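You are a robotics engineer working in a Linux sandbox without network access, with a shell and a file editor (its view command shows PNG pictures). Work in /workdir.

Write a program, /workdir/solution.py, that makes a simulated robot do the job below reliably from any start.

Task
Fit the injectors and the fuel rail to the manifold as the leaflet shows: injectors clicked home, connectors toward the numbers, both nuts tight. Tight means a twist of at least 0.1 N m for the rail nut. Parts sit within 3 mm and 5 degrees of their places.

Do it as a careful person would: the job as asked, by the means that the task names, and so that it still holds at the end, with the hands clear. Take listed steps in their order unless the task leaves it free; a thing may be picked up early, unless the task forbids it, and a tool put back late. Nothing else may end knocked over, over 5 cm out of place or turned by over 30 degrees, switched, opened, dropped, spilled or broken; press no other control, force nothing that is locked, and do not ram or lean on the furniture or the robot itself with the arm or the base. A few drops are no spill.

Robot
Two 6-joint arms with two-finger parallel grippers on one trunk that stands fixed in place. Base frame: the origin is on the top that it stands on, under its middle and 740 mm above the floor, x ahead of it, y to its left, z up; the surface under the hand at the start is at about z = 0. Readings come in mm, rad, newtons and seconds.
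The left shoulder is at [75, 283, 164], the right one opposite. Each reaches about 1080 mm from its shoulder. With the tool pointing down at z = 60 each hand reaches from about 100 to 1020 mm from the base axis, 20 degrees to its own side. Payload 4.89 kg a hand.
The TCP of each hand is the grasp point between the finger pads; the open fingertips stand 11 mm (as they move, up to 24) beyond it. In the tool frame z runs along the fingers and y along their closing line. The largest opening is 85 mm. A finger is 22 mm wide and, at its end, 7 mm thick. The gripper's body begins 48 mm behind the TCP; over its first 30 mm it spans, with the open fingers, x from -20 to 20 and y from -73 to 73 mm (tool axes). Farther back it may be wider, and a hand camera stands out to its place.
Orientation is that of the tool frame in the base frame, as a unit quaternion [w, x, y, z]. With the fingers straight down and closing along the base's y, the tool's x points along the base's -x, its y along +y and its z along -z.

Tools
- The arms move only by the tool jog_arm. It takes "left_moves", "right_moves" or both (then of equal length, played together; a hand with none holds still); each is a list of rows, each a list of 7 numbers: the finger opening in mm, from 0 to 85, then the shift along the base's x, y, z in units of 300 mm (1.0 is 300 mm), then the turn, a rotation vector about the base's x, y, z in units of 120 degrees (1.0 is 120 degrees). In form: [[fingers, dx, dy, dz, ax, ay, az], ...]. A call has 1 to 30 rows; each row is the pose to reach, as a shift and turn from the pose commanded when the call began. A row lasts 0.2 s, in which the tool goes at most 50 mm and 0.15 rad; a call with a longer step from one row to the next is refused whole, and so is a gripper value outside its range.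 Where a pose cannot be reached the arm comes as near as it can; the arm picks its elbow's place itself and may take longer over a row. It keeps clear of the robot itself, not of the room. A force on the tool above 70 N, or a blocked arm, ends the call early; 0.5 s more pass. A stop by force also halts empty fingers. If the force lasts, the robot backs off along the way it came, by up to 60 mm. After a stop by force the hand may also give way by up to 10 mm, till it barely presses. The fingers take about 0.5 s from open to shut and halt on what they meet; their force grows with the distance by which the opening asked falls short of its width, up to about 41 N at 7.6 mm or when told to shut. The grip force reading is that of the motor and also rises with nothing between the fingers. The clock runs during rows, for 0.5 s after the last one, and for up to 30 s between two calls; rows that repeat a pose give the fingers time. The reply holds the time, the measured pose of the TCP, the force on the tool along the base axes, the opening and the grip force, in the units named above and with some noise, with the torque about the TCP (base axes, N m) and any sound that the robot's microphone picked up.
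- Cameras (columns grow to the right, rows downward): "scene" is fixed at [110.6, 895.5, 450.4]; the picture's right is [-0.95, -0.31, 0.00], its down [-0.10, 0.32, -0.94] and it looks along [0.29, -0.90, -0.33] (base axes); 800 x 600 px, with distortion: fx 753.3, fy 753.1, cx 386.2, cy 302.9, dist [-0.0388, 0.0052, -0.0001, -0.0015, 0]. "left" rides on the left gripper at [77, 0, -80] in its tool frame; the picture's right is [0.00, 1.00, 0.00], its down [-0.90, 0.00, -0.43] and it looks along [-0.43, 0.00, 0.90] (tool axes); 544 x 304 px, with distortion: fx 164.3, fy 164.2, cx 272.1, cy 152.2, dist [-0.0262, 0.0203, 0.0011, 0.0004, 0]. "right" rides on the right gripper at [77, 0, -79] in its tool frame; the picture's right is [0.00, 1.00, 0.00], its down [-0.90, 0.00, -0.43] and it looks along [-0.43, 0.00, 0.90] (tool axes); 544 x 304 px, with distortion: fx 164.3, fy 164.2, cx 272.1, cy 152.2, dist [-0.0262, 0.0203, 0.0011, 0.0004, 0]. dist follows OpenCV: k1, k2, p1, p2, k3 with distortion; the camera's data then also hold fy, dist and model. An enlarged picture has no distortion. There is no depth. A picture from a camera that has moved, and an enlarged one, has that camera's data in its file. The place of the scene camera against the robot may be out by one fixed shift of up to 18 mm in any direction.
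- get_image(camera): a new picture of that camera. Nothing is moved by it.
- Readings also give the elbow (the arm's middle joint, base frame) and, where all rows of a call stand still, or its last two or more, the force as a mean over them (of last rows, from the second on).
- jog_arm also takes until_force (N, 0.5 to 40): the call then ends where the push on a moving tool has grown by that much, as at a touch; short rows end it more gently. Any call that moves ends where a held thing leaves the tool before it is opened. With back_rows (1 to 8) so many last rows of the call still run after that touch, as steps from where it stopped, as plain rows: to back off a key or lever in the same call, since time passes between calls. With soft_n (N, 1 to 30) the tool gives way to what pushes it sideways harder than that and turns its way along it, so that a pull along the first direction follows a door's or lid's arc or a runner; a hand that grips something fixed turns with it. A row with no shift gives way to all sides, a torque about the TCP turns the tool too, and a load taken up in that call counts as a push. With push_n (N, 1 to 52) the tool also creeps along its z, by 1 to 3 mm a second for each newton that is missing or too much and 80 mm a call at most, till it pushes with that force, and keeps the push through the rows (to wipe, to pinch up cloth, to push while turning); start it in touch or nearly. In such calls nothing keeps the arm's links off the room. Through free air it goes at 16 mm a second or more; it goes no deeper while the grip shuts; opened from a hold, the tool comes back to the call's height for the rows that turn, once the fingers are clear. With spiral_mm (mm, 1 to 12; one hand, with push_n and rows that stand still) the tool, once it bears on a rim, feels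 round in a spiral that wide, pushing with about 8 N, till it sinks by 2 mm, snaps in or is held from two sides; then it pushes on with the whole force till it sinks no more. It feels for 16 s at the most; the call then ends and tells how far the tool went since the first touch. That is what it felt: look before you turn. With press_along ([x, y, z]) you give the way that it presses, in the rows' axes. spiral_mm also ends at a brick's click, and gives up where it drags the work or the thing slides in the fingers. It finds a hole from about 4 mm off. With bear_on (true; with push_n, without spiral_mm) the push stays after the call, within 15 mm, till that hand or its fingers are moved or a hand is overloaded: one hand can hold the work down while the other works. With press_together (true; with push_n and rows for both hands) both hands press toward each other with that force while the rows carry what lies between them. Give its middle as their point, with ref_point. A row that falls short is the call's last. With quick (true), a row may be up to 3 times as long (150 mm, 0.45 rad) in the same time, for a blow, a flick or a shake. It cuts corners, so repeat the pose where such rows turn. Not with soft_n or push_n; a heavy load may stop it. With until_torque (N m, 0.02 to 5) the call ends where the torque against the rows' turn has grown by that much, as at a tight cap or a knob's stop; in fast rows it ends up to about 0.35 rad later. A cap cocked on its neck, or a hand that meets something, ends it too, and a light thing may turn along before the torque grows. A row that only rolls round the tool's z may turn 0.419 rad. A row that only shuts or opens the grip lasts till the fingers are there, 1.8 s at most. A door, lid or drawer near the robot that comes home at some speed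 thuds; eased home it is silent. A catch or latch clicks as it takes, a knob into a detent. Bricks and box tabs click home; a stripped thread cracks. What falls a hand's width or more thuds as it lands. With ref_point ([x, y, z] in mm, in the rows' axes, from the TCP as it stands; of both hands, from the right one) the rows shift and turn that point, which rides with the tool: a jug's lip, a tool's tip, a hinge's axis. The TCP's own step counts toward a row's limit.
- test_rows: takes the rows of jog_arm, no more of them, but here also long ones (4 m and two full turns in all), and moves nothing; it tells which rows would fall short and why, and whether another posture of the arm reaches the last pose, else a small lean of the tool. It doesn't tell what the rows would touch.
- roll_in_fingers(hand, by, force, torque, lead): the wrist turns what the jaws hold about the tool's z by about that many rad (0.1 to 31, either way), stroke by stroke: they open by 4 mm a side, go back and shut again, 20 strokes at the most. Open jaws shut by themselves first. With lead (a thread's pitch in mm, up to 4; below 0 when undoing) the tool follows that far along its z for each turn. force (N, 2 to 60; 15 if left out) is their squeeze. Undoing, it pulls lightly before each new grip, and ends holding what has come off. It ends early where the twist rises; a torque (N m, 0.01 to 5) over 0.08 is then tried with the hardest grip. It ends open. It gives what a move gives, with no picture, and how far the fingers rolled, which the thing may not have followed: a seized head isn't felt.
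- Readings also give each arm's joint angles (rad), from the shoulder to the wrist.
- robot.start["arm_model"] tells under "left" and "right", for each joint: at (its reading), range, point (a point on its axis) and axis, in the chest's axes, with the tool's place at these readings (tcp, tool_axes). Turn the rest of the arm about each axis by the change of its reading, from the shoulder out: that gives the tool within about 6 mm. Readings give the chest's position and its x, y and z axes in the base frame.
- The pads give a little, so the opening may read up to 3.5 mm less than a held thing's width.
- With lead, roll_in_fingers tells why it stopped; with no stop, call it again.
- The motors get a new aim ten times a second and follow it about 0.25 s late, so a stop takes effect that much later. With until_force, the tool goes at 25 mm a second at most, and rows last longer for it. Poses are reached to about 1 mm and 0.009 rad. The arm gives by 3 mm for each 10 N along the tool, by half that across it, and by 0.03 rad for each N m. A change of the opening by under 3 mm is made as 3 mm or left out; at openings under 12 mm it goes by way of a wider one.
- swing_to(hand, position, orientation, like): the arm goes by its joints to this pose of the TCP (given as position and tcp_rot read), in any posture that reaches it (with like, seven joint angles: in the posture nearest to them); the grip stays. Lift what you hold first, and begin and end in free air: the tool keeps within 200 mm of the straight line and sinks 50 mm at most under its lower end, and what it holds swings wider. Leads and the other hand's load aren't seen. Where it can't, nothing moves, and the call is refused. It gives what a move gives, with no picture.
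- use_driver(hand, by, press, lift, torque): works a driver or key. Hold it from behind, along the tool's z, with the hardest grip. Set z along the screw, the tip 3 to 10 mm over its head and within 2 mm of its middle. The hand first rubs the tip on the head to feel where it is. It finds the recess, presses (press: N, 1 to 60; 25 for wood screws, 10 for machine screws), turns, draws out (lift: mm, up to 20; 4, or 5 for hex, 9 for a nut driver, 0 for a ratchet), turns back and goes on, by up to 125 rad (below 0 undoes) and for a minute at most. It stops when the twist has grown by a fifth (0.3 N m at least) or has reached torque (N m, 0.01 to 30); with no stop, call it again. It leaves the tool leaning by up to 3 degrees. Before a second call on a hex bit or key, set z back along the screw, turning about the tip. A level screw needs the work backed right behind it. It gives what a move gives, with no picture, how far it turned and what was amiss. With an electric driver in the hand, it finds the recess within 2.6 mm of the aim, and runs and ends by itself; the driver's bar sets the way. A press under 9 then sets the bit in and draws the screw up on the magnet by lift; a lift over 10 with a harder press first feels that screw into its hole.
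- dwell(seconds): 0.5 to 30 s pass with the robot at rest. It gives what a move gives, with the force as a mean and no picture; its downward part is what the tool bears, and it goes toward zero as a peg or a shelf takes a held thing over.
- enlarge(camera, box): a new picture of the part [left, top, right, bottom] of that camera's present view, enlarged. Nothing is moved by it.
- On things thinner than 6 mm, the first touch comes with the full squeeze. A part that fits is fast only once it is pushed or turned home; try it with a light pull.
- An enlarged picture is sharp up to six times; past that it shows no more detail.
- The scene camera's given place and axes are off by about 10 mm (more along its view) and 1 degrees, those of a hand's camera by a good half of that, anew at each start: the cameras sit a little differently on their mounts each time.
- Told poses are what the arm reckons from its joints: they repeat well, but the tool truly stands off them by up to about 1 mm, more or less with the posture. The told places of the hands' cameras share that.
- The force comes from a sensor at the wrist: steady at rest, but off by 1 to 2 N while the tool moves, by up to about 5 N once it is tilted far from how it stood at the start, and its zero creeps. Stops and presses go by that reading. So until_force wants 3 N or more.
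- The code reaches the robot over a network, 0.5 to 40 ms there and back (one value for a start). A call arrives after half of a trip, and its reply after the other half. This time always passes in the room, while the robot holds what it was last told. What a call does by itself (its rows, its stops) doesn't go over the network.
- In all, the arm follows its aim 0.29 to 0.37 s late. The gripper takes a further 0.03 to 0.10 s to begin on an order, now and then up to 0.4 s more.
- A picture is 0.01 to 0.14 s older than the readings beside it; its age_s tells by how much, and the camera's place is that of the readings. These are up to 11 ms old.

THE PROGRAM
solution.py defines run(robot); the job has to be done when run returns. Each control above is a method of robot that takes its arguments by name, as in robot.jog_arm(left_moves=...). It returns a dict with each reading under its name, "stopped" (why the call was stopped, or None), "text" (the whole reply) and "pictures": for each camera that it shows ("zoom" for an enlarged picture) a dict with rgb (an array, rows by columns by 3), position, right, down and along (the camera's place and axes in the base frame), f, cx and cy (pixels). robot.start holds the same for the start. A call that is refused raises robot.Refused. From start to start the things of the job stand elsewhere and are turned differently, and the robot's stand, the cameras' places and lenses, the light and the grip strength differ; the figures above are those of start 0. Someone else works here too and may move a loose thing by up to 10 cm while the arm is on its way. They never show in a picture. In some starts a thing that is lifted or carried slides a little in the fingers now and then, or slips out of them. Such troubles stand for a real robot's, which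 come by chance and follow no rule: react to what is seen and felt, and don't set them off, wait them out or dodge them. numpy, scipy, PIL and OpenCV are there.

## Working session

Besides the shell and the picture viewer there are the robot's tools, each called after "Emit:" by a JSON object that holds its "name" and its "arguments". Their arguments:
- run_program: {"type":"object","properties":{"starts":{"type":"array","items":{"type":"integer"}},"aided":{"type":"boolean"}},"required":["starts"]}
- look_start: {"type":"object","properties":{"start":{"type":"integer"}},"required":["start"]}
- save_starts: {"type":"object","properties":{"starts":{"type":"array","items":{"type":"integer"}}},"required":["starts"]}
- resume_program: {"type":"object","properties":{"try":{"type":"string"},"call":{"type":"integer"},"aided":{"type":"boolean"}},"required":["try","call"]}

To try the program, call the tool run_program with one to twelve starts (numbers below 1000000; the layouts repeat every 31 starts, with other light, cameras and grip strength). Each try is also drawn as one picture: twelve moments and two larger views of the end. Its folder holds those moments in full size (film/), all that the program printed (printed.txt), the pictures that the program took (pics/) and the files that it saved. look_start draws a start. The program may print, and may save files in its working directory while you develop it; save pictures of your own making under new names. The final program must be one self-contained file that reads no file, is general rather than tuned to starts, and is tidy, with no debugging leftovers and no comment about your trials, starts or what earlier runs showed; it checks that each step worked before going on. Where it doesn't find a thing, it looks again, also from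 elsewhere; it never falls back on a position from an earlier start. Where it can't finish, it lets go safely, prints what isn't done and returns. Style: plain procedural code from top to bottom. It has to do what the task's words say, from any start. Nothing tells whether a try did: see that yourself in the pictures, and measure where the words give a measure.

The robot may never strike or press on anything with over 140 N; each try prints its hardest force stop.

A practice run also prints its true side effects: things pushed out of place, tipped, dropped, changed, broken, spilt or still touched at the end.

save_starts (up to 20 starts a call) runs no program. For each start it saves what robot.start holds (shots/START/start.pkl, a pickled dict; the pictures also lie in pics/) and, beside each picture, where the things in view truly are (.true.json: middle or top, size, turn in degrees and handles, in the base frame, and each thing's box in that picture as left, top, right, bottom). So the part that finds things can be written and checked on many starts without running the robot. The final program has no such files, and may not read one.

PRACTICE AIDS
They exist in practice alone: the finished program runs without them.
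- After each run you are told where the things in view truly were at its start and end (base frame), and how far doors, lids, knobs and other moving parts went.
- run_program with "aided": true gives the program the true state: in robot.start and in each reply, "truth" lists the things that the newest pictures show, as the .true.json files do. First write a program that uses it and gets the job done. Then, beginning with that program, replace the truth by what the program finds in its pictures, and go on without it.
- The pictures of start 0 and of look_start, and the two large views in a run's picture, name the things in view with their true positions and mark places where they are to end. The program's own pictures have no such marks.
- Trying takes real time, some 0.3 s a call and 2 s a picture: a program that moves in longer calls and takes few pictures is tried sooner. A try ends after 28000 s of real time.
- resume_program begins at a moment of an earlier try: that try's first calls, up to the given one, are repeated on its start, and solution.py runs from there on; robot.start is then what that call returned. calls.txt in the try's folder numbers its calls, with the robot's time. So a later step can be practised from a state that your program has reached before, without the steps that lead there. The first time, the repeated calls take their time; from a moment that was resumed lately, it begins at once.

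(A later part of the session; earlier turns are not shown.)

```bash
cd /workdir && cat src/45_parts.py
```

```text
# ---------------------------------------------------------------- the loose parts

LYING = np.array([level(0, 0, yaw) @ ALONG_X @ level(0, 0, roll) @ pose((0, 0, -7))
                  for yaw in np.arange(24) * np.pi / 12 for roll in (-1.45, 1.45, -2.5, 2.5)])
ORANGE_AT = [(x, 0, z) for x in (-6, 0, 6) for z in (-1, 6, 13)] + [(x, 0, x / 2.7 + z) for x in (14, 20) for z in (-1.5, 1.5, 4.5)]
BARE_AT = [(0, 0, -10), (0, 0, -16), (0, 0, 27), (-15, 0, 2), (-15, 0, 12), (15, 0, -7), (14, 0, 21), (30, 0, 12)]
GREEN_AT = [(0, 0, -31), (0, 0, 31)]
RAIL_CLOUD = cloud(RAIL)
ALL_ROUND = np.arange(12) * np.pi / 6
NEARLY = np.array([4, 4, 4, 0.15, 0.15, 0.2])
serials = itertools.count()


def on_table(view, points):
    """Which points lie over the table and aren't hidden in the view."""
    inside = ((points[:, :2] > np.array(TABLE)[:, 0]) & (points[:, :2] < np.array(TABLE)[:, 1])).all(1)
    return inside & visible(view, points)


def pixels_per_mm(view, point):
    return view["f"] / place(inverse(camera_of(view)), point)[2]


def orange_match(view, frame):
    """How well an injector's orange parts match the orange patches that they touch in a view, from 0 to 2."""
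    drawn = np.zeros(view["size"][::-1], np.uint8)
    for part in INJECTOR:
        if part["cue"] == "orange":
            pixels = project(view, place(frame, part["points"])).clip(-1e4, 1e4).round().astype(np.int32)
            cv2.fillConvexPoly(drawn, cv2.convexHull(pixels), 1)
    _, labels = cv2.connectedComponents((view["maps"]["orange"][..., 0] > 0.5).astype(np.uint8))
    seen = np.isin(labels, labels[(drawn > 0) & (labels > 0)])
    return (seen & drawn).sum() * (1 / max((seen | drawn).sum(), 1) + 1 / max(seen.sum(), 1))


def merit(shape, views, frame, share):
    """How well a part at a pose, with this share of its outline seen, explains the views."""
    if shape is INJECTOR:
        return share + 1.5 * np.mean([orange_match(view, frame) for view in views])
    if shape is RAIL:
        # Its bar looks alike from all sides, so it counts how much else is explained.
        length = max(len(outline(RAIL, frame, view)[0]) / pixels_per_mm(view, frame[:3, 3]) for view in views)
        points = place(frame, RAIL_CLOUD)
        depths = [points[:, 2]] + [distance_to(*world[name], points, 1) for name in ("manifold", "leaflet")]
        return (share - 0.35) * length / 200 - 3 * np.mean(np.min(depths, 0) < -4)
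    return share


def best_fit(shape, guesses, views, spread):
    """Fits a part from each guess; gives the best pose and the share of its outline that is seen."""
    scale = max(pixels_per_mm(view, guesses[0][:3, 3]) for view in views)
    reaches = np.array([6, 4, 2, 1, 0.7] if shape is RAIL else [3, 2, 1.2, 0.7, 0.5])
    fits = [fit(shape, guess, views, spread, np.maximum(reaches * scale, 2).round()) for guess in guesses]
    return max(fits, key=lambda found: merit(shape, views, *found))


def spun(frame, turns=(0, -0.26, 0.26, 0.52)):
    return [frame @ level(0, 0, turn) for turn in turns]


def resting(view, pixel, size):
    """The middle of a part of this half size that a pixel shows, resting on the table, the manifold or the rack."""
    heights = np.arange(150.0, -1, -2)[:, None]
    points = on_level(view, np.tile(pixel, (len(heights), 1)), heights)
    inside = [distance_to(*world[name], points, 1) < 0 for name in ("manifold", "rack") if name in world]
    return on_level(view, pixel[None], heights[np.any(inside + [heights[:, 0] == 0], 0).argmax()] + size)[0]


def patches(view, shape):
    """The patches of a part's own colour in a view: the middle pixel of each, its area and its length."""
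    colour = view["maps"]["orange"][..., 0]
    masks = [colour > 0.6]
    if shape is not INJECTOR:
        # Brass that glares is nearly white, so a patch that stands by itself may be pale in part.
        brass = view["maps"]["brass"][..., 0]
        colour = brass * (cv2.dilate(colour, np.ones((5, 5))) < 0.8)
        masks = [brass > 0.3, colour > 0.72]
    found, seeds = [], colour > 0.58
    for mask in masks:
        _, labels = cv2.connectedComponents(cv2.morphologyEx(mask.astype(np.uint8), cv2.MORPH_CLOSE, np.ones((5, 5))))
        for label in np.unique(labels[seeds & (labels > 0)]):
            pixels = np.argwhere(labels == label)[:, ::-1]
            middle, radius = cv2.minEnclosingCircle(pixels.astype(np.float32))
            scale = pixels_per_mm(view, resting(view, np.array(middle), 10))
            if len(pixels) > 25 * scale ** 2 and radius < (30 if shape is INJECTOR else 21) * scale:
                found.append((np.array(middle), len(pixels) / scale ** 2, 2 * radius / scale))
                seeds &= labels != label
    return found


def green_near(view, point, reach):
    return cv2.dilate(view["maps"]["green"], np.ones((2 * int(reach * pixels_per_mm(view, point)) + 1,) * 2))


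def lying_injectors(view):
    """The poses of the injectors that lie flat on the table in a view."""
    orange, found = view["maps"]["orange"][..., 0], []
    spots = on_level(view, np.argwhere(cv2.erode(orange, np.ones((3, 3))) > 0.6)[:, ::-1], 13)
    spots = spots[np.unique((spots / 2.5).round(), axis=0, return_index=True)[1]]
    spots = spots[on_table(view, spots)]
    if not len(spots):
        return found
    layers = (1, orange, ORANGE_AT), (-0.7, orange, BARE_AT), (0.4, green_near(view, spots.mean(0), 2.5), GREEN_AT)
    scores = sum(weight * sample(view, layer, spots[:, None, None] + np.array([place(lying, at) for lying in LYING])).mean(2)
                 for weight, layer, at in layers)
    while scores.max() > 0.62:
        centre = spots[scores.max(1).argmax()]
        near = np.flatnonzero(np.linalg.norm(spots - centre, axis=1) < 10)
        ways = np.argsort(-scores[near].max(0))[:4]
        guesses = [shifted(LYING[way], spots[near[scores[near, way].argmax()]]) for way in ways]
        frame, share = best_fit(INJECTOR, guesses, [view], NEARLY)
        if share > 0.5:
            found.append(frame)
            scores[distance_to(INJECTOR, frame, spots) < 4] = 0
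        scores[near] = 0
    return found


def shows(view, pixel, things, margin):
    """Whether the sight line of a pixel passes one of the things within a margin."""
    return hidden((things, *NO_COVER[1:]), camera_of(view)[:3, 3], on_level(view, pixel[None], 0), margin)[0]


def spot_injectors(view):
    """The poses of the loose injectors in a view; only the place is right for one that doesn't lie flat on the table."""
    found = lying_injectors(view)
    known = [(INJECTOR, frame) for frame in found] + [thing for name, thing in world.items() if name.startswith("injector")]
    for pixel, area, _ in patches(view, INJECTOR):
        middle = resting(view, pixel, 13)
        if area > 110 and on_table(view, middle[None])[0] and not shows(view, pixel, known, 2.0):
            found.append(shifted(LYING[0], middle))
    return found


def spot_nuts(view):
    """The places of the loose nuts in a view."""
    found = []
    others = [thing for name, thing in world.items() if thing[0] is RAIL or thing[0] is INJECTOR or name.startswith("nut")]
    if "rack" in world:
        others.append(([dict(rim, solid=True) for rim in RACK[1:]], world["rack"][1]))
    for pixel, area, length in patches(view, NUT):
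        middle = resting(view, pixel, NUT_TOP / 2)
        if area > 40 and 10 < length < 32 and on_table(view, middle[None])[0] and not shows(view, pixel, others, 3.0):
            found.append(pose(middle - UP * NUT_TOP / 2))
    return found


def rails_between(start, end):
    """Guesses for a rail whose brass ends are at two points."""
    along = unit(end - start)
    across = unit(np.cross(along, UP))
    frame = pose((start + end) / 2, np.stack([across, along, np.cross(across, along)], 1))
    return [frame @ level(0, 0, yaw) @ pose(turn=(0, roll, 0)) @ pose(-RAIL_ENDS.mean(0))
            for yaw in (0, np.pi) for roll in np.radians(np.arange(-96, 264, 15))]


def bars_in(view):
    """The likeliest places of the rail's two ends: its bar shows as two long edges that run from a brass patch."""
    field, eye, span = edge_field(view["maps"]["any"], 2), camera_of(view)[:3, 3], np.ptp(RAIL_ENDS[:, 1])
    others = [thing for name, thing in world.items() if name.startswith(("leaflet", "rack", "injector"))]
    pixels = [pixel for pixel, _, _ in patches(view, RAIL) if not shows(view, pixel, others, 2.0)]
    heights, yaws, bars = np.arange(9.0, 130, 19), np.radians(np.arange(360)), []
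    for pixel, near, far in itertools.product(pixels, heights, heights):
        start, ways = on_level(view, pixel[None], near)[0], slant(yaws, np.full(360, np.arccos((near - far) / span))).T
        points = start + ways[:, None] * np.linspace(20, span - 20, 18)[:, None]
        across = 10 * unit(np.cross(ways[:, None], points - eye))
        sides = project(view, np.array([points + across, points - across]))
        scores = edge_strength(field, sides, unit(sides[0] - sides[1])).mean((0, 2))
        scores += 0.2 * sample(view, view["maps"]["brass"][..., 0], start + ways * span)
        if on_table(view, start[None])[0]:
            bars.append((scores.max(), start, start + ways[scores.argmax()] * span))
    return [bar[1:] for bar in sorted(bars, key=lambda bar: -bar[0])[:12] if bar[0] > 0.15]


def likeliest(guesses, views):
    """The few guesses for the rail whose outlines lie best on edges."""
    fields = [edge_field(view["maps"]["any"], 2) for view in views]
    return sorted(guesses, key=lambda guess: -sum(edge_strength(field, *outline(RAIL, guess, view)[1:3]).sum()
                                                  for view, field in zip(views, fields)))[:14]


def spot_rail(views, expected=()):
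    """The pose of the rail in the views, upright on the table or else any way up; None if it isn't seen."""
    best = search(RAIL, views, (RAIL_TOP,), np.radians(np.arange(0, 360, 3)))
    for view in views:
        if merit(RAIL, views, *best) < 0.55:
            guesses = [guess for bar in bars_in(view) for guess in rails_between(*bar)]
            guesses = [*likeliest(guesses, [view]), *expected]
            other = best_fit(RAIL, guesses, [view], FREE / 3) if guesses else best
            best = other if merit(RAIL, views, *other) > merit(RAIL, views, *best) + 0.04 else best
    return best[0] if merit(RAIL, views, *best) > (0.1 if expected else 0.27) else None


def colour_centre(shape, views, near):
    """The point near another at which sight lines through the part's coloured patches meet."""
    lines, meetings = [], []
    for view in views:
        eye, pixels = camera_of(view)[:3, 3], [pixel for pixel, _, _ in patches(view, shape)] or [project(view, near)]
        lines.append([(eye, np.eye(3) - np.outer(ray, ray)) for ray in unit(on_level(view, np.array(pixels), 0) - eye)])
    for chosen in itertools.product(*lines):
        point = np.linalg.solve(sum((across for _, across in chosen), np.eye(3) * 1e-3),
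                                sum((across @ eye for eye, across in chosen), near * 1e-3))
        miss = sum(np.linalg.norm(across @ (point - eye)) for eye, across in chosen)
        meetings.append((miss + 0.15 * np.linalg.norm(point - near), point))
    return min(meetings, key=lambda meeting: meeting[0])[1]


def any_poses(shape, views, near):
    """Guesses from two views for a part that may lie any way up, and on top of something."""
    if shape is RAIL:
        ends = place(near, RAIL_ENDS)
        bars = [ends, [colour_centre(RAIL, views, end) for end in ends], *bars_in(views[0]), *bars_in(views[1])]
        return likeliest([guess for bar in bars for guess in rails_between(*bar)], views)
    centre = colour_centre(shape, views, middle_of(near))
    if shape is NUT:
        axes = [pose(), pose(turn=(np.pi, 0, 0))] + [level(0, 0, yaw) @ pose(turn=(0, 1.75, 0)) for yaw in np.arange(18) * np.pi / 9]
        return [shifted(guess, centre) @ pose((0, 0, -7)) for axis in axes for guess in spun(axis, (0, np.pi / 6))]
    turns = Rotation.random(8000, 0).as_matrix()
    scores = sum(sample(view, layer, centre + (np.array(at) - (5, 0, 7)) @ np.swapaxes(turns, 1, 2)).mean(1) for view in views
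                 for layer, at in ((view["maps"]["orange"][..., 0], ORANGE_AT), (green_near(view, centre, 4), GREEN_AT)))
    guesses = [pose(centre, turns[k]) @ pose((-5, 0, -7)) for k in np.argsort(-scores)[:200]]
    return sorted(guesses, key=lambda guess: -sum(orange_match(view, guess) for view in views))[:12]


def loose(kind=""):
    return [name for name in world if name.startswith("loose " + kind)]


def loose_name(shape):
    return f"loose {'injector' if shape is INJECTOR else 'nut' if shape is NUT else 'rail'} {next(serials)}"


def middle_of(frame):
    return place(frame, (0, 0, 7))


def register(views):
    """Enters the things of the views that aren't known yet."""
    if "rack" not in world:
        frame, share = search(RACK, views, (24,), np.radians(np.arange(0, 90, 3)))
        if share > 0.6:
            world["rack"] = (RACK, frame)
    if not any(shape is RAIL for shape, _ in world.values()):
        frame = spot_rail(views)
        if frame is not None:
            world[loose_name(RAIL)] = (RAIL, frame)
    for kind, shape, spot in (("injector", INJECTOR, spot_injectors), ("nut", NUT, spot_nuts)):
        found = [(len(outline(shape, frame, view)[0]), frame) for view in views for frame in spot(view)]
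        for _, frame in sorted(found, key=lambda sighting: -sighting[0]):
            if all(np.linalg.norm(middle_of(frame) - middle_of(world[name][1])) > (17 if shape is NUT else 28) for name in loose(kind)):
                world[loose_name(shape)] = (shape, frame)


def scan(robot, places, size, distance, directions, swing):
    """Looks at places of the table, each with the hand given, and enters what lies there."""
    views = []
    for hand, x, y in places:
        try:
            park(robot, OTHER[hand], swing)
            views.append(look(robot, hand, patch(x, y, size, 1.1 * size), distance, directions, skip=loose()))
        except Trouble:
            continue
    if views:
        register(views)


def survey(robot, first=DOWN, swing=-1.5):
    """Looks over the whole table, each hand over the far side."""
    places = (("left", 170, -380), ("left", 490, -380), ("left", 490, -60), ("left", 190, -120),
              ("right", 190, 150), ("right", 470, 200), ("right", 440, 480), ("right", 150, 440))
    scan(robot, places, 200, 480, [first] + ring(0.25) + ring(0.5), swing)


def look_around(robot, frame):
    x, y = frame[:2, 3]
    beside_an_arm = x < 330 and abs(y) > 200
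    hand = "left" if (y > 0) != beside_an_arm else "right"
    scan(robot, [(hand, x, y)], 200, 440, [DOWN] + ring(0.3) + ring(0.6), -1.5)
```

```bash
cd /workdir && cat src/50_picking.py src/52_fitting.py
```

```text
# ---------------------------------------------------------------- picking up

# The tool in the injector's frame when it holds the body from the inlet's end.
END_GRIP = pose((0, 0, 23.5), np.diag([1.0, -1.0, -1.0]))
RAIL_FITTINGS = cloud(RAIL[1:], 4.0)
SWINGS = (-0.7, -1.5, 0.1, -2.2)
sought = []     # the poses of the parts that a hand has gone for
misses = []     # the hand and the tool pose of each grip that has failed


def backed(tool, by):
    return tool @ pose((0, 0, -by))


def grips_at(frame, spot, cost, closings, leans, width, play, depths):
    """Grips from above on a point of a part: cost, tool pose, opening and the width to be held.

    The fingers open by one of the plays more than the width, and their tips go past the point by one of the
    depths; the first of each is the best.
    """
    grips = []
    for closing, (roll, tilt) in itertools.product(closings, leans):
        across = frame[:3, :3] @ closing
        along = unit(DOWN - across * (DOWN @ across))
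        tool = pose(place(frame, spot), np.stack([np.cross(across, along), across, along], 1))
        tool = tool @ pose(turn=(roll, 0, 0)) @ pose(turn=(0, tilt, 0))
        for (rank, more), depth in itertools.product(enumerate(play), depths):
            grip = backed(tool, fingertip(width) - depth)
            if place(grip, gripper_cloud(width + more))[:, 2].min() > 1.2:
                grips.append((cost + rank + 4 * abs(roll) + 3 * abs(tilt) + (depths[0] - depth) ** 2 / 10, grip, width + more, width))
    return grips


def rail_grips(frame, leans, wide):
    """The rail is held by its bar; by a cup when it has to be turned over, and by a tab for want of room."""
    sides = [side for side in np.vstack([np.eye(3)[::2], -np.eye(3)[::2]]) if abs(frame[2, :3] @ side) < 0.8]
    along, upside_down = np.eye(3)[1], frame[2, 2] < -0.7
    grips = [grip for y in (0, -12, 12) + wide * (-38, 38, -62, 62, -76, 76, -90, 90, -114, 114, -135, 135) for grip in
             grips_at(frame, (0, y, 24), abs(y) / 8 + 12 * upside_down, sides, leans, 18, (22, 10, 5), (13, 8, 4, 1))]
    for y in BORES * bool(upside_down):
        grips += grips_at(frame, (0, y, 7), abs(y) / 12, [along], leans, 23, (14, 8), (6.5, 4, 1))
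    for x, y in STUDS * wide:
        grips += grips_at(frame, (x, y, 32), 14, [along, -along], leans, 24, (14, 8), (10, 5, 0))
    return grips


def nut_grips(frame, leans, wide):
    """A nut is held by two flats, or else by what can be reached; for want of room, from any side."""
    flats, up = [level(0, 0, np.pi / 6 + k * np.pi / 3)[:3, 0] for k in range(6)], frame[2, :3]
    grips = [grip for closing in np.array(ring(np.pi / 2, 24)) @ frame[:3, :3] for offset in wide * (0, -5, 5) for grip in
             grips_at(frame, (0, 0, 7) + offset * np.cross(closing, up), 9 + abs(offset) / 3, [closing], leans, 16, (14, 9), (4, 2))]
    if up[2] > 0.7:
        return grips + grips_at(frame, (0, 0, 8), 0, flats, leans, 13, (15, 8), (4, 2, 0, -2))
    if up[2] < -0.7:
        return grips + grips_at(frame, (0, 0, 0), 0, flats, leans, 18, (12, 6), (7, 4, 2))
    # On its side it is taken so that the camera will be uppermost when it is stood up.
    return grips + [grip for cost, closing in ((0, np.cross(UP, up)), (6, np.cross(up, UP)))
                    for grip in grips_at(frame, (0, 0, 14), cost, [unit(closing)], leans, 15, (15, 8), (5, 3.5, 2))]


def injector_grips(frame, leans, wide):
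    """An injector is best held by its sleeve, which leaves the body free for the other hand; at worst by its two ends."""
    across = unit(np.cross(UP, frame[2, :3]))
    grips = [(-2, frame @ END_GRIP, 32, 20)] if frame[2, 2] > 0.5 else []
    for offset in (0, -6, 6) if wide and abs(frame[2, 2]) < 0.5 else ():
        grips += grips_at(frame, across * offset, 12 + abs(offset) / 3, (UP, DOWN), leans, 75, (10,), (6, 3, 0))
    leans = [(roll, tilt) for roll in (0, -0.18, 0.18, -0.35, 0.35) + wide * (-0.55, 0.55) for _, tilt in leans]
    return grips + [grip for z, cost, width in ((-17, 0, 19), (-23, 1, 19), (-33, 6, 13), (32, 3, 13), (38, 5, 13))
                    for grip in grips_at(frame, (0, 0, z), cost, (across, -across), leans, width, (13, 6), (7.5, 5.5, 3.5, 2))
                    if place(inverse(grip[1]) @ frame, (0, 0, np.clip(z, -31, 30)))[2] < fingertip(width) - 1.5]


def grips_for(shape, frame, wide):
    """The grips on a part; wide adds those that lean far or are far off its middle."""
    leans = [(0, tilt) for tilt in (0, -0.25, 0.25, -0.5, 0.5) + wide * (-0.8, 0.8, -1.1, 1.1)]
    return (rail_grips if shape is RAIL else nut_grips if shape is NUT else injector_grips)(frame, leans, wide)


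def choose_grip(name, hands=HANDS, swings=SWINGS, wide=False):
    """The best grip on a part that has room: its cost, its hand, how the other arm is parked, and the grip; or None."""
    options, (shape, frame) = [], world[name]
    near = [thing for thing in world.values() if distance_to(*thing, frame[None, :3, 3], 150)[0] < 150]
    grips = grips_for(shape, frame, wide)
    for hand in hands:
        ways = solve(hand, [backed(grip[1], by) for grip in grips for by in (0, 4, 12, 25, 50)]).reshape(-1, 5, 6)
        extras = np.zeros(len(grips))
        if shape is RAIL and frame[2, 2] > 0.85:
            extras = 20 * np.isnan(solve(hand, [rail_seat(hand) @ inverse(frame) @ grip[1] for grip in grips])).any(1)
        for grip, way, extra in zip(grips, ways, extras):
            if not np.isnan(way).any():
                cost = (grip[0] + extra + 0.3 * abs(way[0, 5]) + 0.15 * abs(way[0, 5] - joints_of(hand)[5])
                        + abs(grip[1][1, 3] - SHOULDER[1] * MIRROR[hand][1]) / 1000)
                cost += sum(3 + 3 * (gap(tool, grip[1])[1] < 0.4) for side, tool in misses
                            if side == hand and gap(tool, grip[1])[0] < 50)
                options.append((cost, hand, way, grip))
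    best = None
    for cost, hand, way, grip in sorted(options, key=lambda option: option[0]):
        if best and cost >= best[0]:
            break
        fingers, shut = (place(grip[1], gripper_cloud(opening)) for opening in grip[2:])
        if any(distance_to(*thing, fingers, 5).min() < 0.7 for thing in near):
            continue
        if shape is RAIL and distance_to(gripper_shape(grip[3]), grip[1], place(frame, RAIL_FITTINGS), 5).min() < -0.5:
            continue
        if shape is INJECTOR and grip[0] >= 0:
            cost += 6 * (distance_to(gripper_shape(32), frame @ END_GRIP, shut, 5).min() < 3)
        for swing in swings:
            room = clearance(hand, way, grip[2], other=None if swing is None else (parked(OTHER[hand], swing), 60))
            if room.min() > 0.7 and room[-1] > 6:
                cost += max(0, 4.5 - room[1:].min())
                if not best or cost < best[0]:
                    best = (cost, hand, swing, grip)
                break
    return best if wide or (best and best[0] < 9) else choose_grip(name, hands, swings, True)


def close_on(robot, hand, width):
    """Shuts the fingers; tells whether they hold something of about this width."""
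    set_fingers(robot, hand, 0, 3)
    return width - 4.5 < reading[hand + "_opening"] < width + 3.5


def sight(shape, frame, view):
    """The pose of the part that lies about there in a view; None if there is none."""
    if shape is RAIL:
        seen = [found for found in [spot_rail([view], [frame])] if found is not None]
    elif shape is NUT:
        seen = [best_fit(NUT, spun(spot), [view], ON_TABLE)[0] for spot in spot_nuts(view)]
    else:
        seen = spot_injectors(view)
    away = [np.linalg.norm((middle_of(found) - middle_of(frame))[:2]) for found in seen]
    return seen[np.argmin(away)] if seen and min(away) < (70 if shape is RAIL else 30) else None


def freedom(shape, frame):
    """How far a part's pose may be off: one that stands flat on the table can only slide and turn."""
    return ON_TABLE if shape is not INJECTOR and abs(frame[2, 3]) < 0.01 and frame[2, 2] > 0.9999 else FREE / 3


def tried(frame):
    """How often a hand has gone for a part at this place."""
    return sum(gap(frame, earlier)[0] < 30 for earlier in sought)


def inspect(robot, name):
    """Measures a loose part from two sides; gives the views. A part that isn't there any more is forgotten."""
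    shape, frame = world[name]
    choice = choose_grip(name)
    hand, swing = choice[1:3] if choice else ("right" if frame[1, 3] > 0 else "left", -1.5)
    park(robot, OTHER[hand], swing)
    distance = 320 if shape is RAIL else 200
    first = slant(2.4 * len(sought), 0.35) if tried(frame) > 1 else DOWN
    views = [look(robot, hand, corners(shape, frame), distance, [first] + ring(0.25) + ring(0.5) + ring(0.8), 25, [name])]
    found = sight(shape, frame, views[0])
    if found is None:
        del world[name]
        leads.append(frame)
        raise Trouble(f"the {name} isn't where it was")
    world[name] = (shape, found)
    first = unit(found[:3, 3] - camera_of(views[0])[:3, 3])
    directions = [direction for direction in ring(0.55, 12) + ring(0.3) + ring(0.8) if direction @ first < 0.92]
    views.append(look(robot, hand, corners(shape, found), distance, directions, 22, [name], prefer=0))
    best = best_fit(shape, spun(found, ALL_ROUND if shape is INJECTOR else (0,)), views, freedom(shape, found))
    if best[1] < (0.85 if shape is NUT else 0.7 if shape is RAIL else 0.62):
        other = best_fit(shape, any_poses(shape, views, best[0]), views, FREE / 3)
        log('any pose', six(other[0]), round(best[1], 2), round(other[1], 2), truly(shape, other[0]))
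        if merit(shape, views, *other) > merit(shape, views, *best) + 0.05:
            best = other
    world[name] = (shape, confirm(shape, best[0], views))
    return views


def confirm(shape, frame, views):
    """The part's pose from all these views, if the newest shows it where the others did."""
    found, share = best_fit(shape, [frame], views, freedom(shape, frame))
    newest = fit(shape, found, views[-1:], FREE / 100, [max(2, round(0.6 * pixels_per_mm(views[-1], found[:3, 3])))])[1]
    log('confirm', six(found), round(share, 2), round(newest, 2), six(inverse(frame) @ found), truly(shape, found))
    if min(share, newest) < 0.4:
        raise Trouble("the part has moved")
    return found


def sweep_out(robot, name):
    """Pushes a nut or an injector toward the open with shut fingers; it has to be looked for again."""
    shape, frame = world.pop(name)
    leads.append(frame)
    middle, steps = middle_of(frame), np.linspace(0, 1, 6)[:, None]
    way = max(ring(np.pi / 2, 24), key=lambda way: np.min([distance_to(*thing, middle + 80 * way * steps)
                                                           for thing in world.values()], 0).clip(max=25).sum())
    # The fingertips' edge goes behind the nut, or behind the injector's body or its connector.
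    spots = [middle - 11 * way + rise * UP for rise in (-2, 3)]
    if shape is INJECTOR:
        spots = [min(place(frame, [(0, 0, -22.5), (0, 0, 21)]), key=way.dot) + 6 * UP, place(frame, (20, 0, 6)) - 12 * way]
    tilts, yaws = (0.2, 0, 0.4, -0.2, 0.6, -0.4, 0.8), np.arange(4) * np.pi / 2
    for length, spot, tilt, aside, yaw, hand in itertools.product((50, 30, 15), spots, tilts, (0, -5, 5, -10, 10), yaws, HANDS):
        tip = pose(spot, UP * np.arctan2(way[1], way[0])) @ pose(turn=(0, tilt, 0)) @ level(-7 - 4 * abs(np.cos(yaw)), aside, yaw)
        stroke = [shifted(tip @ pose(UP * fingertip(0), DOWNWARD), by) for by in length * way * steps]
        joints = solve(hand, stroke + [backed(end, by) for end in stroke[::5] for by in (15, 35, 60)])
        if not np.isnan(joints).any() and clearance(hand, joints, 0, other=(parked(OTHER[hand]), 60)).min() > 1.5:
            log('sweep', hand, length, way, spot, tilt, aside, yaw)
            park(robot, OTHER[hand])
            set_fingers(robot, hand, 0)
            travel(robot, hand, backed(stroke[0], 60))
            jog(robot, hand, line(aims[hand], backed(stroke[0], -3), 3), until_force=4)
            jog(robot, hand, line(aims[hand], shifted(aims[hand], length * way), 2), until_force=8)
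            return straight(robot, hand, backed(tool_pose(hand), 60))


def pick(robot, name):
    """Picks up a loose part; gives the hand that holds it."""
    views, shape = inspect(robot, name), world[name][0]
    choice = choose_grip(name)
    if choice is None:
        if shape is not RAIL:
            sweep_out(robot, name)
        raise Trouble(f"there is no room to grip the {name}")
    _, hand, swing, (_, tool, opening, _) = choice
    try:
        park(robot, OTHER[hand], swing)
        travel(robot, hand, backed(tool, 50), max(opening, 50))
        views.append(snap(robot, hand, corners(*world[name], 8), [name]))
        world[name] = (shape, confirm(*world[name], views))
        choice = choose_grip(name, [hand], [None])
        if choice is None:
            raise Trouble(f"there is no room to grip the {name}")
        _, tool, opening, width = choice[3]
        log('grip', hand, swing, round(choice[0], 1), six(inverse(world[name][1]) @ tool), opening)
        travel(robot, hand, backed(tool, 50), opening)
        straight(robot, hand, tool, step=5, until_force=8)
        if not close_on(robot, hand, width):
            raise Trouble(f"the {name} isn't gripped")
    except Trouble:
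        misses.append((hand, tool))
        raise
    held[hand] = (shape, inverse(tool) @ world.pop(name)[1])
    straight(robot, hand, backed(tool, 50), step=10)
    return hand


def load_of(hand):
    return tool_pose(hand) @ held[hand][1]


def carry_to(robot, hand, goal, **options):
    """Takes the held part straight to a pose."""
    straight(robot, hand, goal @ inverse(held[hand][1]), **options)


def feel_to(robot, hand, goal, force):
    """Takes the held part slowly toward a pose until it touches."""
    return jog(robot, hand, line(aims[hand], goal @ inverse(held[hand][1]), 3)[:30], until_force=force)


def let_go(robot, hand, name, rise=50):
    """Opens the fingers and draws back; the part is entered under this name."""
    world[name] = (held[hand][0], load_of(hand))
    del held[hand]
    set_fingers(robot, hand, np.clip(width_of(hand) + 16, 32, 85))
    straight(robot, hand, backed(tool_pose(hand), rise), step=30)


def awry(shape, frame):
    """How far a part is from the way up in which it is best picked."""
    if shape is RAIL:
        # It has to be rolled over its back, as its tabs bar the other way.
        return abs((np.arctan2(frame[2, 0], frame[2, 2]) + np.pi / 2) % (2 * np.pi) - np.pi / 2) + abs(frame[2, 1])
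    return abs(frame[2, 2]) if shape is INJECTOR else -frame[2, 2]


def put_down(robot, hand):
    """Lays the held part on a free place of the table, leaning the hand so that it is best to pick again."""
    shape, in_hand = held[hand]
    leans = itertools.product(np.linspace(-1.1, 1.1, 45) if shape is RAIL else (0,), np.linspace(-0.7, 1.2, 77))
    frames = [pose(turn=(roll, 0, 0)) @ pose(turn=(0, tilt, 0)) @ pose(turn=DOWNWARD) @ in_hand for roll, tilt in leans]
    frame = pose(turn=min(frames, key=lambda frame: awry(shape, frame))[:3, :3])
    points = np.vstack([place(frame, cloud(shape)), place(frame @ inverse(in_hand), gripper_cloud(width_of(hand)))])
    frame[2, 3] = -points[:, 2].min()
    goals = np.array([level(x, y, yaw) @ frame for x, y, yaw in
                      itertools.product(range(150, 600, 40), range(-460, 461, 40), np.arange(8) * np.pi / 4)])
    tools = goals @ inverse(in_hand)
    joints = np.stack([solve(hand, shifted(tools, UP * 40)), solve(hand, backed(tools, 50)), solve(hand, tools)], 1)
    costs = np.linalg.norm(joints - joints_of(hand), axis=2).mean(1) + abs(goals[:, 1, 3]) / 500
    body = place(inverse(frame), points[points[:, 2] < points[:, 2].min() + 40][::5])
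    for k in np.argsort(costs)[:np.isfinite(costs).sum()]:
        if (all(distance_to(*thing, place(goals[k], body)).min() > 40 for thing in world.values())
                and height_of(forward(hand, joints[k, 2])[1])[0] > 15
                and (clearance(hand, joints[k, :2], width_of(hand) + 16) > (17, 8)).all()):
            travel(robot, hand, shifted(tools[k], UP * 40))
            feel_to(robot, hand, shifted(goals[k], DOWN * 6), 5)
            return let_go(robot, hand, loose_name(shape))
    raise Trouble("there is no free place on the table")


def fetch(robot, kind, tries):
    """Gives a hand that holds a part of this kind. The more tries have failed, the wider it looks."""
    if held:
        return next(iter(held))
    if leads and kind == "rail":
        # A rail that falls may push the leaflet aside.
        find_leaflet(robot)
    while leads:
        look_around(robot, leads.pop())
    if tries % 4 == 3 or not loose(kind):
        for name in loose(kind):
            del world[name]
        survey(robot, slant(2.4 * tries, 0.4) if tries > 1 else DOWN, SWINGS[tries % 2])
    if not loose(kind):
        raise Trouble(f"no {kind} is found")
    name = min(loose(kind), key=lambda name: (tried(world[name][1]), gap(world[name][1], world["manifold"][1])[0]))
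    sought.append(world[name][1])
    return pick(robot, name)


def fetch_upright(robot, kind, tries):
    """Gives a hand that holds a nut or the rail from its top, near its middle."""
    hand = fetch(robot, kind, tries)
    grip = inverse(held[hand][1])
    if grip[2, 2] > -0.85 or abs(grip[1, 3]) > 30:
        put_down(robot, hand)
        raise Trouble(f"the {kind} had to be laid down to be gripped anew")
    return hand


# ---------------------------------------------------------------- fitting a held part

INJECTOR_HEIGHT, RAIL_HEIGHT = 72.0, 96.0
TAB_TOP, THREAD_TOP = 130.0, 137.7
# How far the rail can be off while flat pads hold its sides, and a part while it is in or over its seat.
BETWEEN_PADS = np.array([0.1, 8, 8, 0.1, 0.003, 0.003])
IN_SEAT = np.array([0.5, 0.5, 8, 0.1, 0.005, 0.15])


def injector_seat(hand, number):
    return manifolds[hand] @ level(0, BORES[number], np.pi, INJECTOR_HEIGHT)


def rail_seat(hand):
    return manifolds[hand] @ level(0, 0, 0, RAIL_HEIGHT)


def nut_seat(hand, number, height=TAB_TOP):
    return manifolds[hand] @ level(*STUDS[number], 0, height)


def both_views(robot, shape, frame, margin, skip=()):
    """Pictures of a part from those hands that see it."""
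    views = [snap(robot, hand, corners(shape, frame, margin), skip) for hand in HANDS
             if np.linalg.norm(tool_pose(hand)[:3, 3] - frame[:3, 3]) < 400]
    views = [view for view in views if len(outline(shape, frame, view)[0]) > 12]
    if not views:
        raise Trouble("no camera sees the part")
    return views


def measure(robot, hand):
    """Finds with both cameras how the held part lies in the hand; it may have slid, or swung about the pads."""
    shape, before, pads = held[hand][0], load_of(hand), tool_pose(hand) @ pose((0, 0, 15))
    views, spread = both_views(robot, shape, before, 10), BETWEEN_PADS if shape is RAIL else FREE / 4
    guesses = spun(before, (0, -0.4, 0.4) if shape is INJECTOR else (0,))
    if shape is RAIL:
        guesses = [turned @ pose((0, 0, 24), (0, roll, 0)) @ pose((0, 0, -24))
                   for turned in spun(before, (0, np.pi)) for roll in np.arange(4) * np.pi / 2]
    frame, share = best_fit(shape, guesses, views, spread)
    log('measured', six(inverse(before) @ frame), round(share, 2), truly(shape, frame))
    for swings, enough in (((-0.3, -0.15, -0.06, 0, 0.06, 0.15, 0.3), 0.62), (np.linspace(-3, 3, 31), 0.45)):
        if share < enough or (enough > 0.6 and gap(frame, before)[0] > 2.5):
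            guesses = [pads @ pose((0, 0, sink), (0, swing, 0)) @ inverse(pads) @ before for swing in swings for sink in (0, 5)]
            frame, share = best_fit(shape, guesses + [frame], views, spread)
            if shape is INJECTOR:
                frame, share = best_fit(shape, spun(frame, ALL_ROUND), views, spread)
            log('measured anew', six(inverse(before) @ frame), round(share, 2), truly(shape, frame))
    if share < 0.45:
        raise Trouble("the part isn't seen in the hand")
    held[hand] = (shape, inverse(tool_pose(hand)) @ frame)
    if frame[:3, 2] @ before[:3, 2] < np.cos(0.3) or gap(frame, before)[1] > 1:
        raise Trouble("the part has turned in the hand")
    return frame


def room_beside(hand, tools, other_joints):
    """The room that a hand has at these poses, with the other arm in a posture."""
    joints = solve(hand, tools)
    if np.isnan(joints).any():
        return -np.inf
    return clearance(hand, joints, 30, set(world) - {"mast", "leaflet"}, (other_joints, 60), {}).min()


def give_way(robot, hand, tools):
    """Parks the other arm, unless it stands high and leaves room for these poses of a hand."""
    other = OTHER[hand]
    if tool_pose(other)[2, 3] < 250 or room_beside(hand, tools, joints_of(other)) < 18:
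        park(robot, other, max(SWINGS, key=lambda swing: room_beside(hand, tools, parked(other, swing))))


def offer(robot, hand, seat, height):
    """Holds the part over its seat, where the other hand's camera watches it if it can get there."""
    shape, tool = held[hand][0], seat @ inverse(held[hand][1])
    give_way(robot, hand, [tool, shifted(tool, UP * height)])
    travel(robot, hand, shifted(tool, UP * height))
    directions = [slant(-MIRROR[hand][1] * toward, angle) for angle in (1.0, 0.8) for toward in (1.0, 0.7, 1.3, 0.4, 1.7, 2.1, 2.5)]
    for distance in (300, 360) if shape is RAIL else (220, 300):
        with contextlib.suppress(Trouble):
            move_to_see(robot, OTHER[hand], corners(shape, load_of(hand), 4), distance, directions)
            break
    measure(robot, hand)


def check_seated(robot, name, seat):
    """Looks whether a part that was let go sits in its seat; if so, it no longer counts as loose."""
    shape = world[name][0]
    guesses = [shifted(seat, UP * rise) for rise in (0, 6, 12, 20)] + spun(seat, [np.pi])
    frame, share = best_fit(shape, guesses, both_views(robot, shape, seat, 4, [name]), IN_SEAT)
    log('seated', six(inverse(seat) @ frame), round(share, 2), truly(shape, frame))
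    far, turned = gap(frame, seat)
    if share < 0.45 or far > 2.8 or turned > 0.07:
        raise Trouble("the part doesn't sit right")
    del world[name]


def clicked(reply):
    return any(line.startswith("heard") and ("snap" in line or "click" in line) for line in reply["text"].splitlines())


def push(robot, hand, force, **options):
    """Pushes down where the hand is; tells whether something clicked."""
    return clicked(jog(robot, hand, [aims[hand]] * 6, push_n=force, press_along=DOWN.tolist(), **options))


def lower(robot, hand, seat, height, slack):
    """Lowers the held part from a height to within a slack of its seat; tells whether something clicked."""
    carry_to(robot, hand, shifted(seat, UP * height))
    home = clicked(feel_to(robot, hand, shifted(seat, DOWN * 6), 6))
    log('touch', six(inverse(seat) @ load_of(hand)))
    for options in ({"soft_n": 2}, {"soft_n": 2}, {"spiral_mm": 4}):
        if not home and load_of(hand)[2, 3] > seat[2, 3] + slack:
            home = push(robot, hand, 10, **options)
            log('eased', options, six(inverse(seat) @ load_of(hand)))
    if not home and load_of(hand)[2, 3] > seat[2, 3] + slack:
        raise Trouble("the part doesn't go in")
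    return home
```

```bash
cd /workdir && cat src/55_injectors.py src/60_rail.py src/65_nuts.py src/70_run.py; cat dev/build.sh; cat dev/inject2.py; ls dev
```

```text
# ---------------------------------------------------------------- the injectors


def meeting(giver):
    """Tool poses of the giver and the taker at which both have room to pass the held injector on, or None."""
    taker, side, width = OTHER[giver], -MIRROR[giver][1], width_of(giver)
    spots = itertools.product((230, 330), (0, -80, 80), (200, 290))
    frames = np.array([pose(spot) @ leaning(slant(side * np.pi / 2 + toward, angle)) @ level(0, 0, spin)
                       for spot, toward, angle, spin in itertools.product(spots, (0, -0.5, 0.5), (0.8, 0.5, 1.1), ALL_ROUND)])
    gives, takes = frames @ inverse(held[giver][1]), frames @ END_GRIP
    give_joints, leave_joints = solve(giver, gives), solve(giver, backed(gives, 70))
    take_joints, wait_joints = solve(taker, takes), solve(taker, backed(takes, 70))
    costs = (np.linalg.norm(give_joints - joints_of(giver), axis=1) + np.linalg.norm(take_joints - parked(taker, 0.2), axis=1)
             + frames[:, 2, 3] / 200 + 0 * (wait_joints + leave_joints).sum(1))
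    for joints in (give_joints, take_joints):
        costs += 4 * np.clip(0.35 - np.minimum(joints - LOWEST, HIGHEST - joints), 0, 1).sum(1)
    for k in np.argsort(costs)[:min(150, np.isfinite(costs).sum())]:
        if (clearance(taker, take_joints[k], 32, other=(give_joints[k], width), loads={})[0] > 0
                and clearance(giver, give_joints[k], width, other=(wait_joints[k], 60))[0] > 15
                and clearance(giver, leave_joints[k], 30, other=(take_joints[k], 20), loads={})[0] > 10
                and clearance(taker, wait_joints[k], 60, other=(give_joints[k], width))[0] > 15):
            return gives[k], takes[k]
    return None


def hand_over(robot, giver):
    """Passes the injector to the other hand, which takes it from the inlet's end."""
    taker, places = OTHER[giver], meeting(giver)
    if places is None:
        put_down(robot, giver)
        raise Trouble("the injector can't be passed on as it is held")
    give, take = places
    travel(robot, giver, give)
    travel(robot, taker, backed(take, 70), 60)
    frame = measure(robot, giver)
    take = frame @ END_GRIP
    log('room', clearance(taker, solve(taker, take), 32, loads={}))
    if not clearance(taker, np.nan_to_num(solve(taker, take)), 32, loads={})[0] > -4:
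        raise Trouble("the injector has shifted in the hand")
    straight(robot, taker, backed(take, 45), 32)
    straight(robot, taker, take, step=5, until_force=8)
    if not close_on(robot, taker, 20):
        raise Trouble("the other hand doesn't get hold of the injector")
    log('both', reading[taker + '_ft_force'], reading[giver + '_ft_force'], reading[taker + '_opening'], reading[giver + '_opening'])
    del held[giver]
    held[taker] = (INJECTOR, inverse(tool_pose(taker)) @ frame)
    set_fingers(robot, giver, 30)
    straight(robot, giver, backed(aims[giver], 70), step=12)
    return taker


def by_its_end(hand):
    far, turned = gap(inverse(held[hand][1]), END_GRIP)
    return far < 8 and turned < 0.4


def press_on_top(robot, hand, frame):
    """Presses an injector that stands in its bore with shut fingers; tells whether it clicked."""
    top = frame @ END_GRIP @ pose((0, 0, END_GRIP[2, 3] - 37.5 - fingertip(0)))
    straight(robot, hand, backed(top, 12), 0)
    set_fingers(robot, hand, 0)
    jog(robot, hand, line(aims[hand], backed(top, -6), 3), until_force=6)
    home = any(push(robot, hand, force) for force in (35, 44, 52))
    straight(robot, hand, backed(top, 25))
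    return home


def fit_injector(robot, tries):
    """Fits an injector to the free bore that is nearest to the hand's own side."""
    hand = fetch(robot, "injector", tries)
    if not by_its_end(hand):
        hand = hand_over(robot, hand)
    free = [number for number in range(4) if f"injector {number + 1}" not in world]
    number = min(free, key=lambda number: MIRROR[hand][1] * injector_seat(hand, number)[1, 3])
    seat, name = injector_seat(hand, number), loose_name(INJECTOR)
    offer(robot, hand, seat, 45)
    home = lower(robot, hand, seat, 26, 4)
    if not home and abs(heading(inverse(seat) @ measure(robot, hand))) > 0.055:
        raise Trouble("the injector has turned in the hand")
    for force in (18, 28, 38):
        if not home and load_of(hand)[2, 3] > seat[2, 3] - 3:
            home = push(robot, hand, force, soft_n=3)
    log('pressed', home, six(inverse(seat) @ load_of(hand)))
    let_go(robot, hand, name)
    if not (home or press_on_top(robot, hand, seat)):
        raise Trouble("the injector doesn't click")
    check_seated(robot, name, seat)
    world[f"injector {number + 1}"] = (INJECTOR, seat)


# ---------------------------------------------------------------- the rail


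def fit_rail(robot, tries):
    hand = fetch_upright(robot, "rail", tries)
    seat, name = rail_seat(hand), loose_name(RAIL)
    offer(robot, hand, seat, 42)
    lower(robot, hand, seat, 27, 3.5)
    push(robot, hand, 15, soft_n=3)
    log('pressed', six(inverse(seat) @ load_of(hand)))
    let_go(robot, hand, name)
    check_seated(robot, name, seat)
    world["rail"] = (RAIL, seat)


# ---------------------------------------------------------------- the nuts

PITCH, TWIST = 1.25, 0.25
ON_STUD = np.array([0.25, 0.25, 5, 1e-3, 1e-3, 0.5])


def set_on_stud(robot, hand, number):
    """Lowers the held nut over a stud, down to its thread."""
    seats = np.array(spun(nut_seat(hand, number, THREAD_TOP), np.arange(24) * np.pi / 12))
    tools = seats @ inverse(held[hand][1])
    # The other hand should look through the gap between the fingers.
    costs = abs(solve(hand, tools)[:, 5]) + 4 * abs(tools[:, :3, 1] @ slant(-MIRROR[hand][1], np.pi / 2))
    seat = seats[np.nan_to_num(costs, nan=99).argmin()]
    offer(robot, hand, seat, 28)
    lower(robot, hand, seat, 14, 3)
    let_go(robot, hand, f"nut {number + 1}", 40)


def wrench_pose(hand, frame):
    """The tool upright on a nut, its fingers over two flats and its wrist free to roll."""
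    tools = np.array(spun(frame, np.arange(6) * np.pi / 3)) @ pose((0, 0, 5.5 + fingertip(13)), DOWNWARD)
    return tools[np.nan_to_num(abs(solve(hand, tools)[:, 5]), nan=99).argmin()]


def roll(robot, hand, by):
    """Turns the nut between the fingers; tells whether it has stopped at the full twist."""
    reply = note(robot.roll_in_fingers(hand=hand, by=by, force=20, torque=TWIST, lead=PITCH * np.sign(by)))
    aims[hand], openings[hand] = tool_pose(hand), width_of(hand)
    return "torque asked for" in (reply["stopped"] or "")


def see_nut(robot, hand, number):
    """Looks at a stud from just above, and enters the nut on it; tells whether there is one."""
    name = f"nut {number + 1}"
    _, expected = world.setdefault(name, (NUT, nut_seat(hand, number, THREAD_TOP)))
    try:
        travel(robot, hand, backed(wrench_pose(hand, expected), 35), 26)
        view = snap(robot, hand, corners(NUT, expected, 8), [name])
    finally:
        del world[name]
    guesses = [guess for height in (TAB_TOP, 133, 136, 139) for guess in spun(nut_seat(hand, number, height))]
    frame, share = best_fit(NUT, guesses, [view], ON_STUD)
    brass, beside = (sample(view, view["maps"]["brass"][..., 0], place(spot, cloud(NUT, 3.0))).mean()
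                     for spot in (frame, guesses[0] @ pose((-22, 0, -7))))
    log('nut', six(inverse(guesses[0]) @ frame), round(share, 2), round(brass, 2), round(beside, 2), truly(NUT, frame))
    if share > 0.5 and brass > beside + 0.2:
        world[name] = (NUT, frame)
    return name in world


def fit_nut(robot, tries, number):
    name, hand = f"nut {number + 1}", HANDS[(number + tries // 3) % 2]
    rolled = spun(wrench_pose(hand, nut_seat(hand, number)), np.arange(-2.5, 2.6, 0.5))
    if tries and not held and name not in world:
        # A nut that has slipped out may have fallen onto its stud.
        give_way(robot, hand, rolled)
        see_nut(robot, hand, number)
    if name not in world:
        set_on_stud(robot, fetch_upright(robot, "nut", tries), number)
    give_way(robot, hand, rolled)
    tight = False
    for _ in range(7):
        if not see_nut(robot, hand, number):
            leads.append(nut_seat(hand, number))
            raise Trouble("the nut isn't on its stud")
        frame = world[name][1]
        if tight and frame[2, 3] < TAB_TOP + 1.5:
            return
        tool = wrench_pose(hand, frame)
        straight(robot, hand, backed(tool, 20))
        straight(robot, hand, tool, step=5, until_force=8)
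        if tight:
            # It is tight above its seat, so it has not found its thread.
            roll(robot, hand, -2 * np.pi)
        tight = roll(robot, hand, 19) and roll(robot, hand, 3)
        straight(robot, hand, backed(tool_pose(hand), 35))
    raise Trouble("the nut doesn't get tight")


# ---------------------------------------------------------------- the job


def prepare(robot, tries):
    """Finds the manifold, the leaflet and the parts."""
    find_manifold(robot)
    find_leaflet(robot, roughly=True)
    for hand in reversed(HANDS):
        park(robot, OTHER[hand])
        calibrate(robot, hand)
    find_leaflet(robot)
    survey(robot)
    log('survey', *(f"\n   {name} {six(frame)} {truly(shape, frame)}" for name, (shape, frame) in world.items()))


def make_room(robot, tries):
    """Moves away the parts that would be hard to grip once others are fitted."""
    injectors = {f"injector {k + 1}": (INJECTOR, injector_seat("left", k)) for k in range(4)}
    for kind, fitted in (("injector", injectors), ("nut", dict(injectors, rail=(RAIL, rail_seat("left"))))):
        for name in loose(kind):
            if gap(world[name][1], world["manifold"][1])[0] < 300:
                now = choose_grip(name)
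                world.update(fitted)
                later = choose_grip(name)
                for other in fitted:
                    del world[other]
                if now and (not later or later[0] > now[0] + 3):
                    put_down(robot, pick(robot, name))


def recover(robot, keep):
    """Brings both hands into free air. A part that is held is laid down, unless it is to be kept."""
    for hand in sorted(HANDS, key=lambda hand: hand in held):
        if hand not in held and openings[hand] < 20:
            set_fingers(robot, hand, np.clip(width_of(hand) + 12, 26, 85))
        away = shifted(tool_pose(hand), UP * 45) if hand in held else backed(tool_pose(hand), 60)
        joints = np.vstack([joints_of(hand), solve(hand, away)])
        if not np.isnan(joints).any() and np.diff(clearance(hand, joints, width_of(hand)))[0] > 3:
            jog(robot, hand, line(aims[hand], away, 8), until_force=25)
    if not keep:
        for hand in list(held):
            put_down(robot, hand)


def look_over(robot, tries):
    """Looks at the whole work from in front."""
    hand = HANDS[tries % 2]
    park(robot, OTHER[hand])
    directions = [slant(toward, angle) for angle in (0.6, 0.35) for toward in (0, -0.6, 0.6, -1.2, 1.2)]
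    move_to_see(robot, hand, corners(*world["rail"]), 360, directions, ["rail"])
    for name in [name for name in world if name.startswith(("injector", "rail", "nut"))]:
        shape, seat = world[name]
        view = snap(robot, hand, corners(shape, seat, 6), [name])
        frame, share = best_fit(shape, spun(seat, (0, np.pi) if shape is RAIL else (0,)), [view], FREE / 30)
        log('last', name, six(inverse(seat) @ frame), round(share, 2), truly(shape, frame))
        if share < 0.35 or gap(frame, seat)[1] > 0.09:
            raise Trouble(f"the {name} isn't seen in its place")


def finish(robot, tries):
    """Leaves both hands empty and high above the table."""
    for hand in list(held):
        put_down(robot, hand)
    for hand in HANDS:
        if tool_pose(hand)[2, 3] < 250:
            park(robot, hand)


def attempt(robot, what, step, *arguments):
    """Tries a step until it works; tells whether it did."""
    for tries in range(20):
        try:
            if tries:
                recover(robot, keep=tries % 3 != 0)
            step(robot, tries, *arguments)
            checkpoint()
            return True
        except (Trouble, Dropped, robot.Refused) as trouble:
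            print(f"{what}: {trouble}")
            log('TROUBLE', what, trouble)
            checkpoint()
    return False


def run(robot):
    robot = begin(robot)
    steps = [("finding the parts", prepare), ("making room", make_room)]
    steps += [(f"the {rank} injector", fit_injector) for rank in ("first", "second", "third", "fourth")]
    steps += [("the rail", fit_rail), ("the first nut", fit_nut, 0), ("the second nut", fit_nut, 1),
              ("trying the first nut again", fit_nut, 0), ("the last look", look_over)]
    steps = remaining(steps)
    while steps and attempt(robot, *steps[0]):
        steps.pop(0)
    attempt(robot, "clearing the hands", finish)
    print("Not done: " + ", ".join(step[0] for step in steps) if steps else "Done.")
#!/bin/bash
# build.sh [extra files appended after the debug section]
cd /workdir; cat src/[0-9]*.py dev/debug.py "$@" > solution.py; python3 -c "import solution" && wc -l solution.py
# test only: lets held parts fall over the manifold
_offer = offer
_todo = None
def offer(robot, hand, seat, height):
    global _todo, _rng
    if _todo is None:
        _rng = np.random.default_rng(int(abs(world['leaflet'][1][0, 3]) * 100)); _todo = {('INJECTOR', int(_rng.integers(4))), ('NUT', 0), ('NUT', 1)}
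    kind = _NAMES[id(held[hand][0])]
    key = (kind, sum(n.startswith(kind.lower()) for n in world))
    if key in _todo:
        _todo.discard(key)
        for _ in range(6):
            goal = shifted(seat, UP * (height + _rng.uniform(0, 30)))
            goal[:2, 3] = place(world['manifold'][1], (_rng.uniform(-25, 75), _rng.uniform(-120, 120), 0))[:2]
            tool = goal @ inverse(held[hand][1])
            give_way(robot, hand, [tool])
            if clearance(hand, np.nan_to_num(solve(hand, tool)), 34)[0] > 12:
                travel(robot, hand, tool)
                log('INJECT drop', kind, six(load_of(hand)), 'in manifold', six(inverse(world['manifold'][1]) @ load_of(hand)))
                note(robot.jog_arm(**{hand + '_moves': [[34.0, 0, 0, 0, 0, 0, 0]] * 3}))
                set_fingers(robot, hand, 0, 3)
    return _offer(robot, hand, seat, height)
XL0.npy
XR0.npy
__pycache__
_r.py
_r2.py
build.sh
cal0.py
cols.pkl
debug.py
dims.py
ed.py
final.sh
gaps.pkl
inject.py
inject2.py
lg.sh
lib.py
meas.py
meas2.py
meas3.py
mont.py
mshow.py
names.py
odd.sh
off.py
probe1.py
r.sh
rr.sh
sheet.py
show.py
src_039
t1.py
t10.py
t11.py
t12.py
t13.py
t14.py
t15.py
t16.py
t17.py
t18.py
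t19.py
t2.py
t20.py
t21.py
t22.py
t23.py
t24.py
t25.py
t26.py
t27.py
t28.py
t29.py
t3.py
t30.py
t31.py
t32.py
t33.py
t34.py
t4.py
t5.py
t6.py
t7.py
t8.py
t9.py
vis.py
vm.py
vn.py
x1.py
x2.py
x3.py
x4.py
x5.py
x6.py
x7.py
x8.py
```

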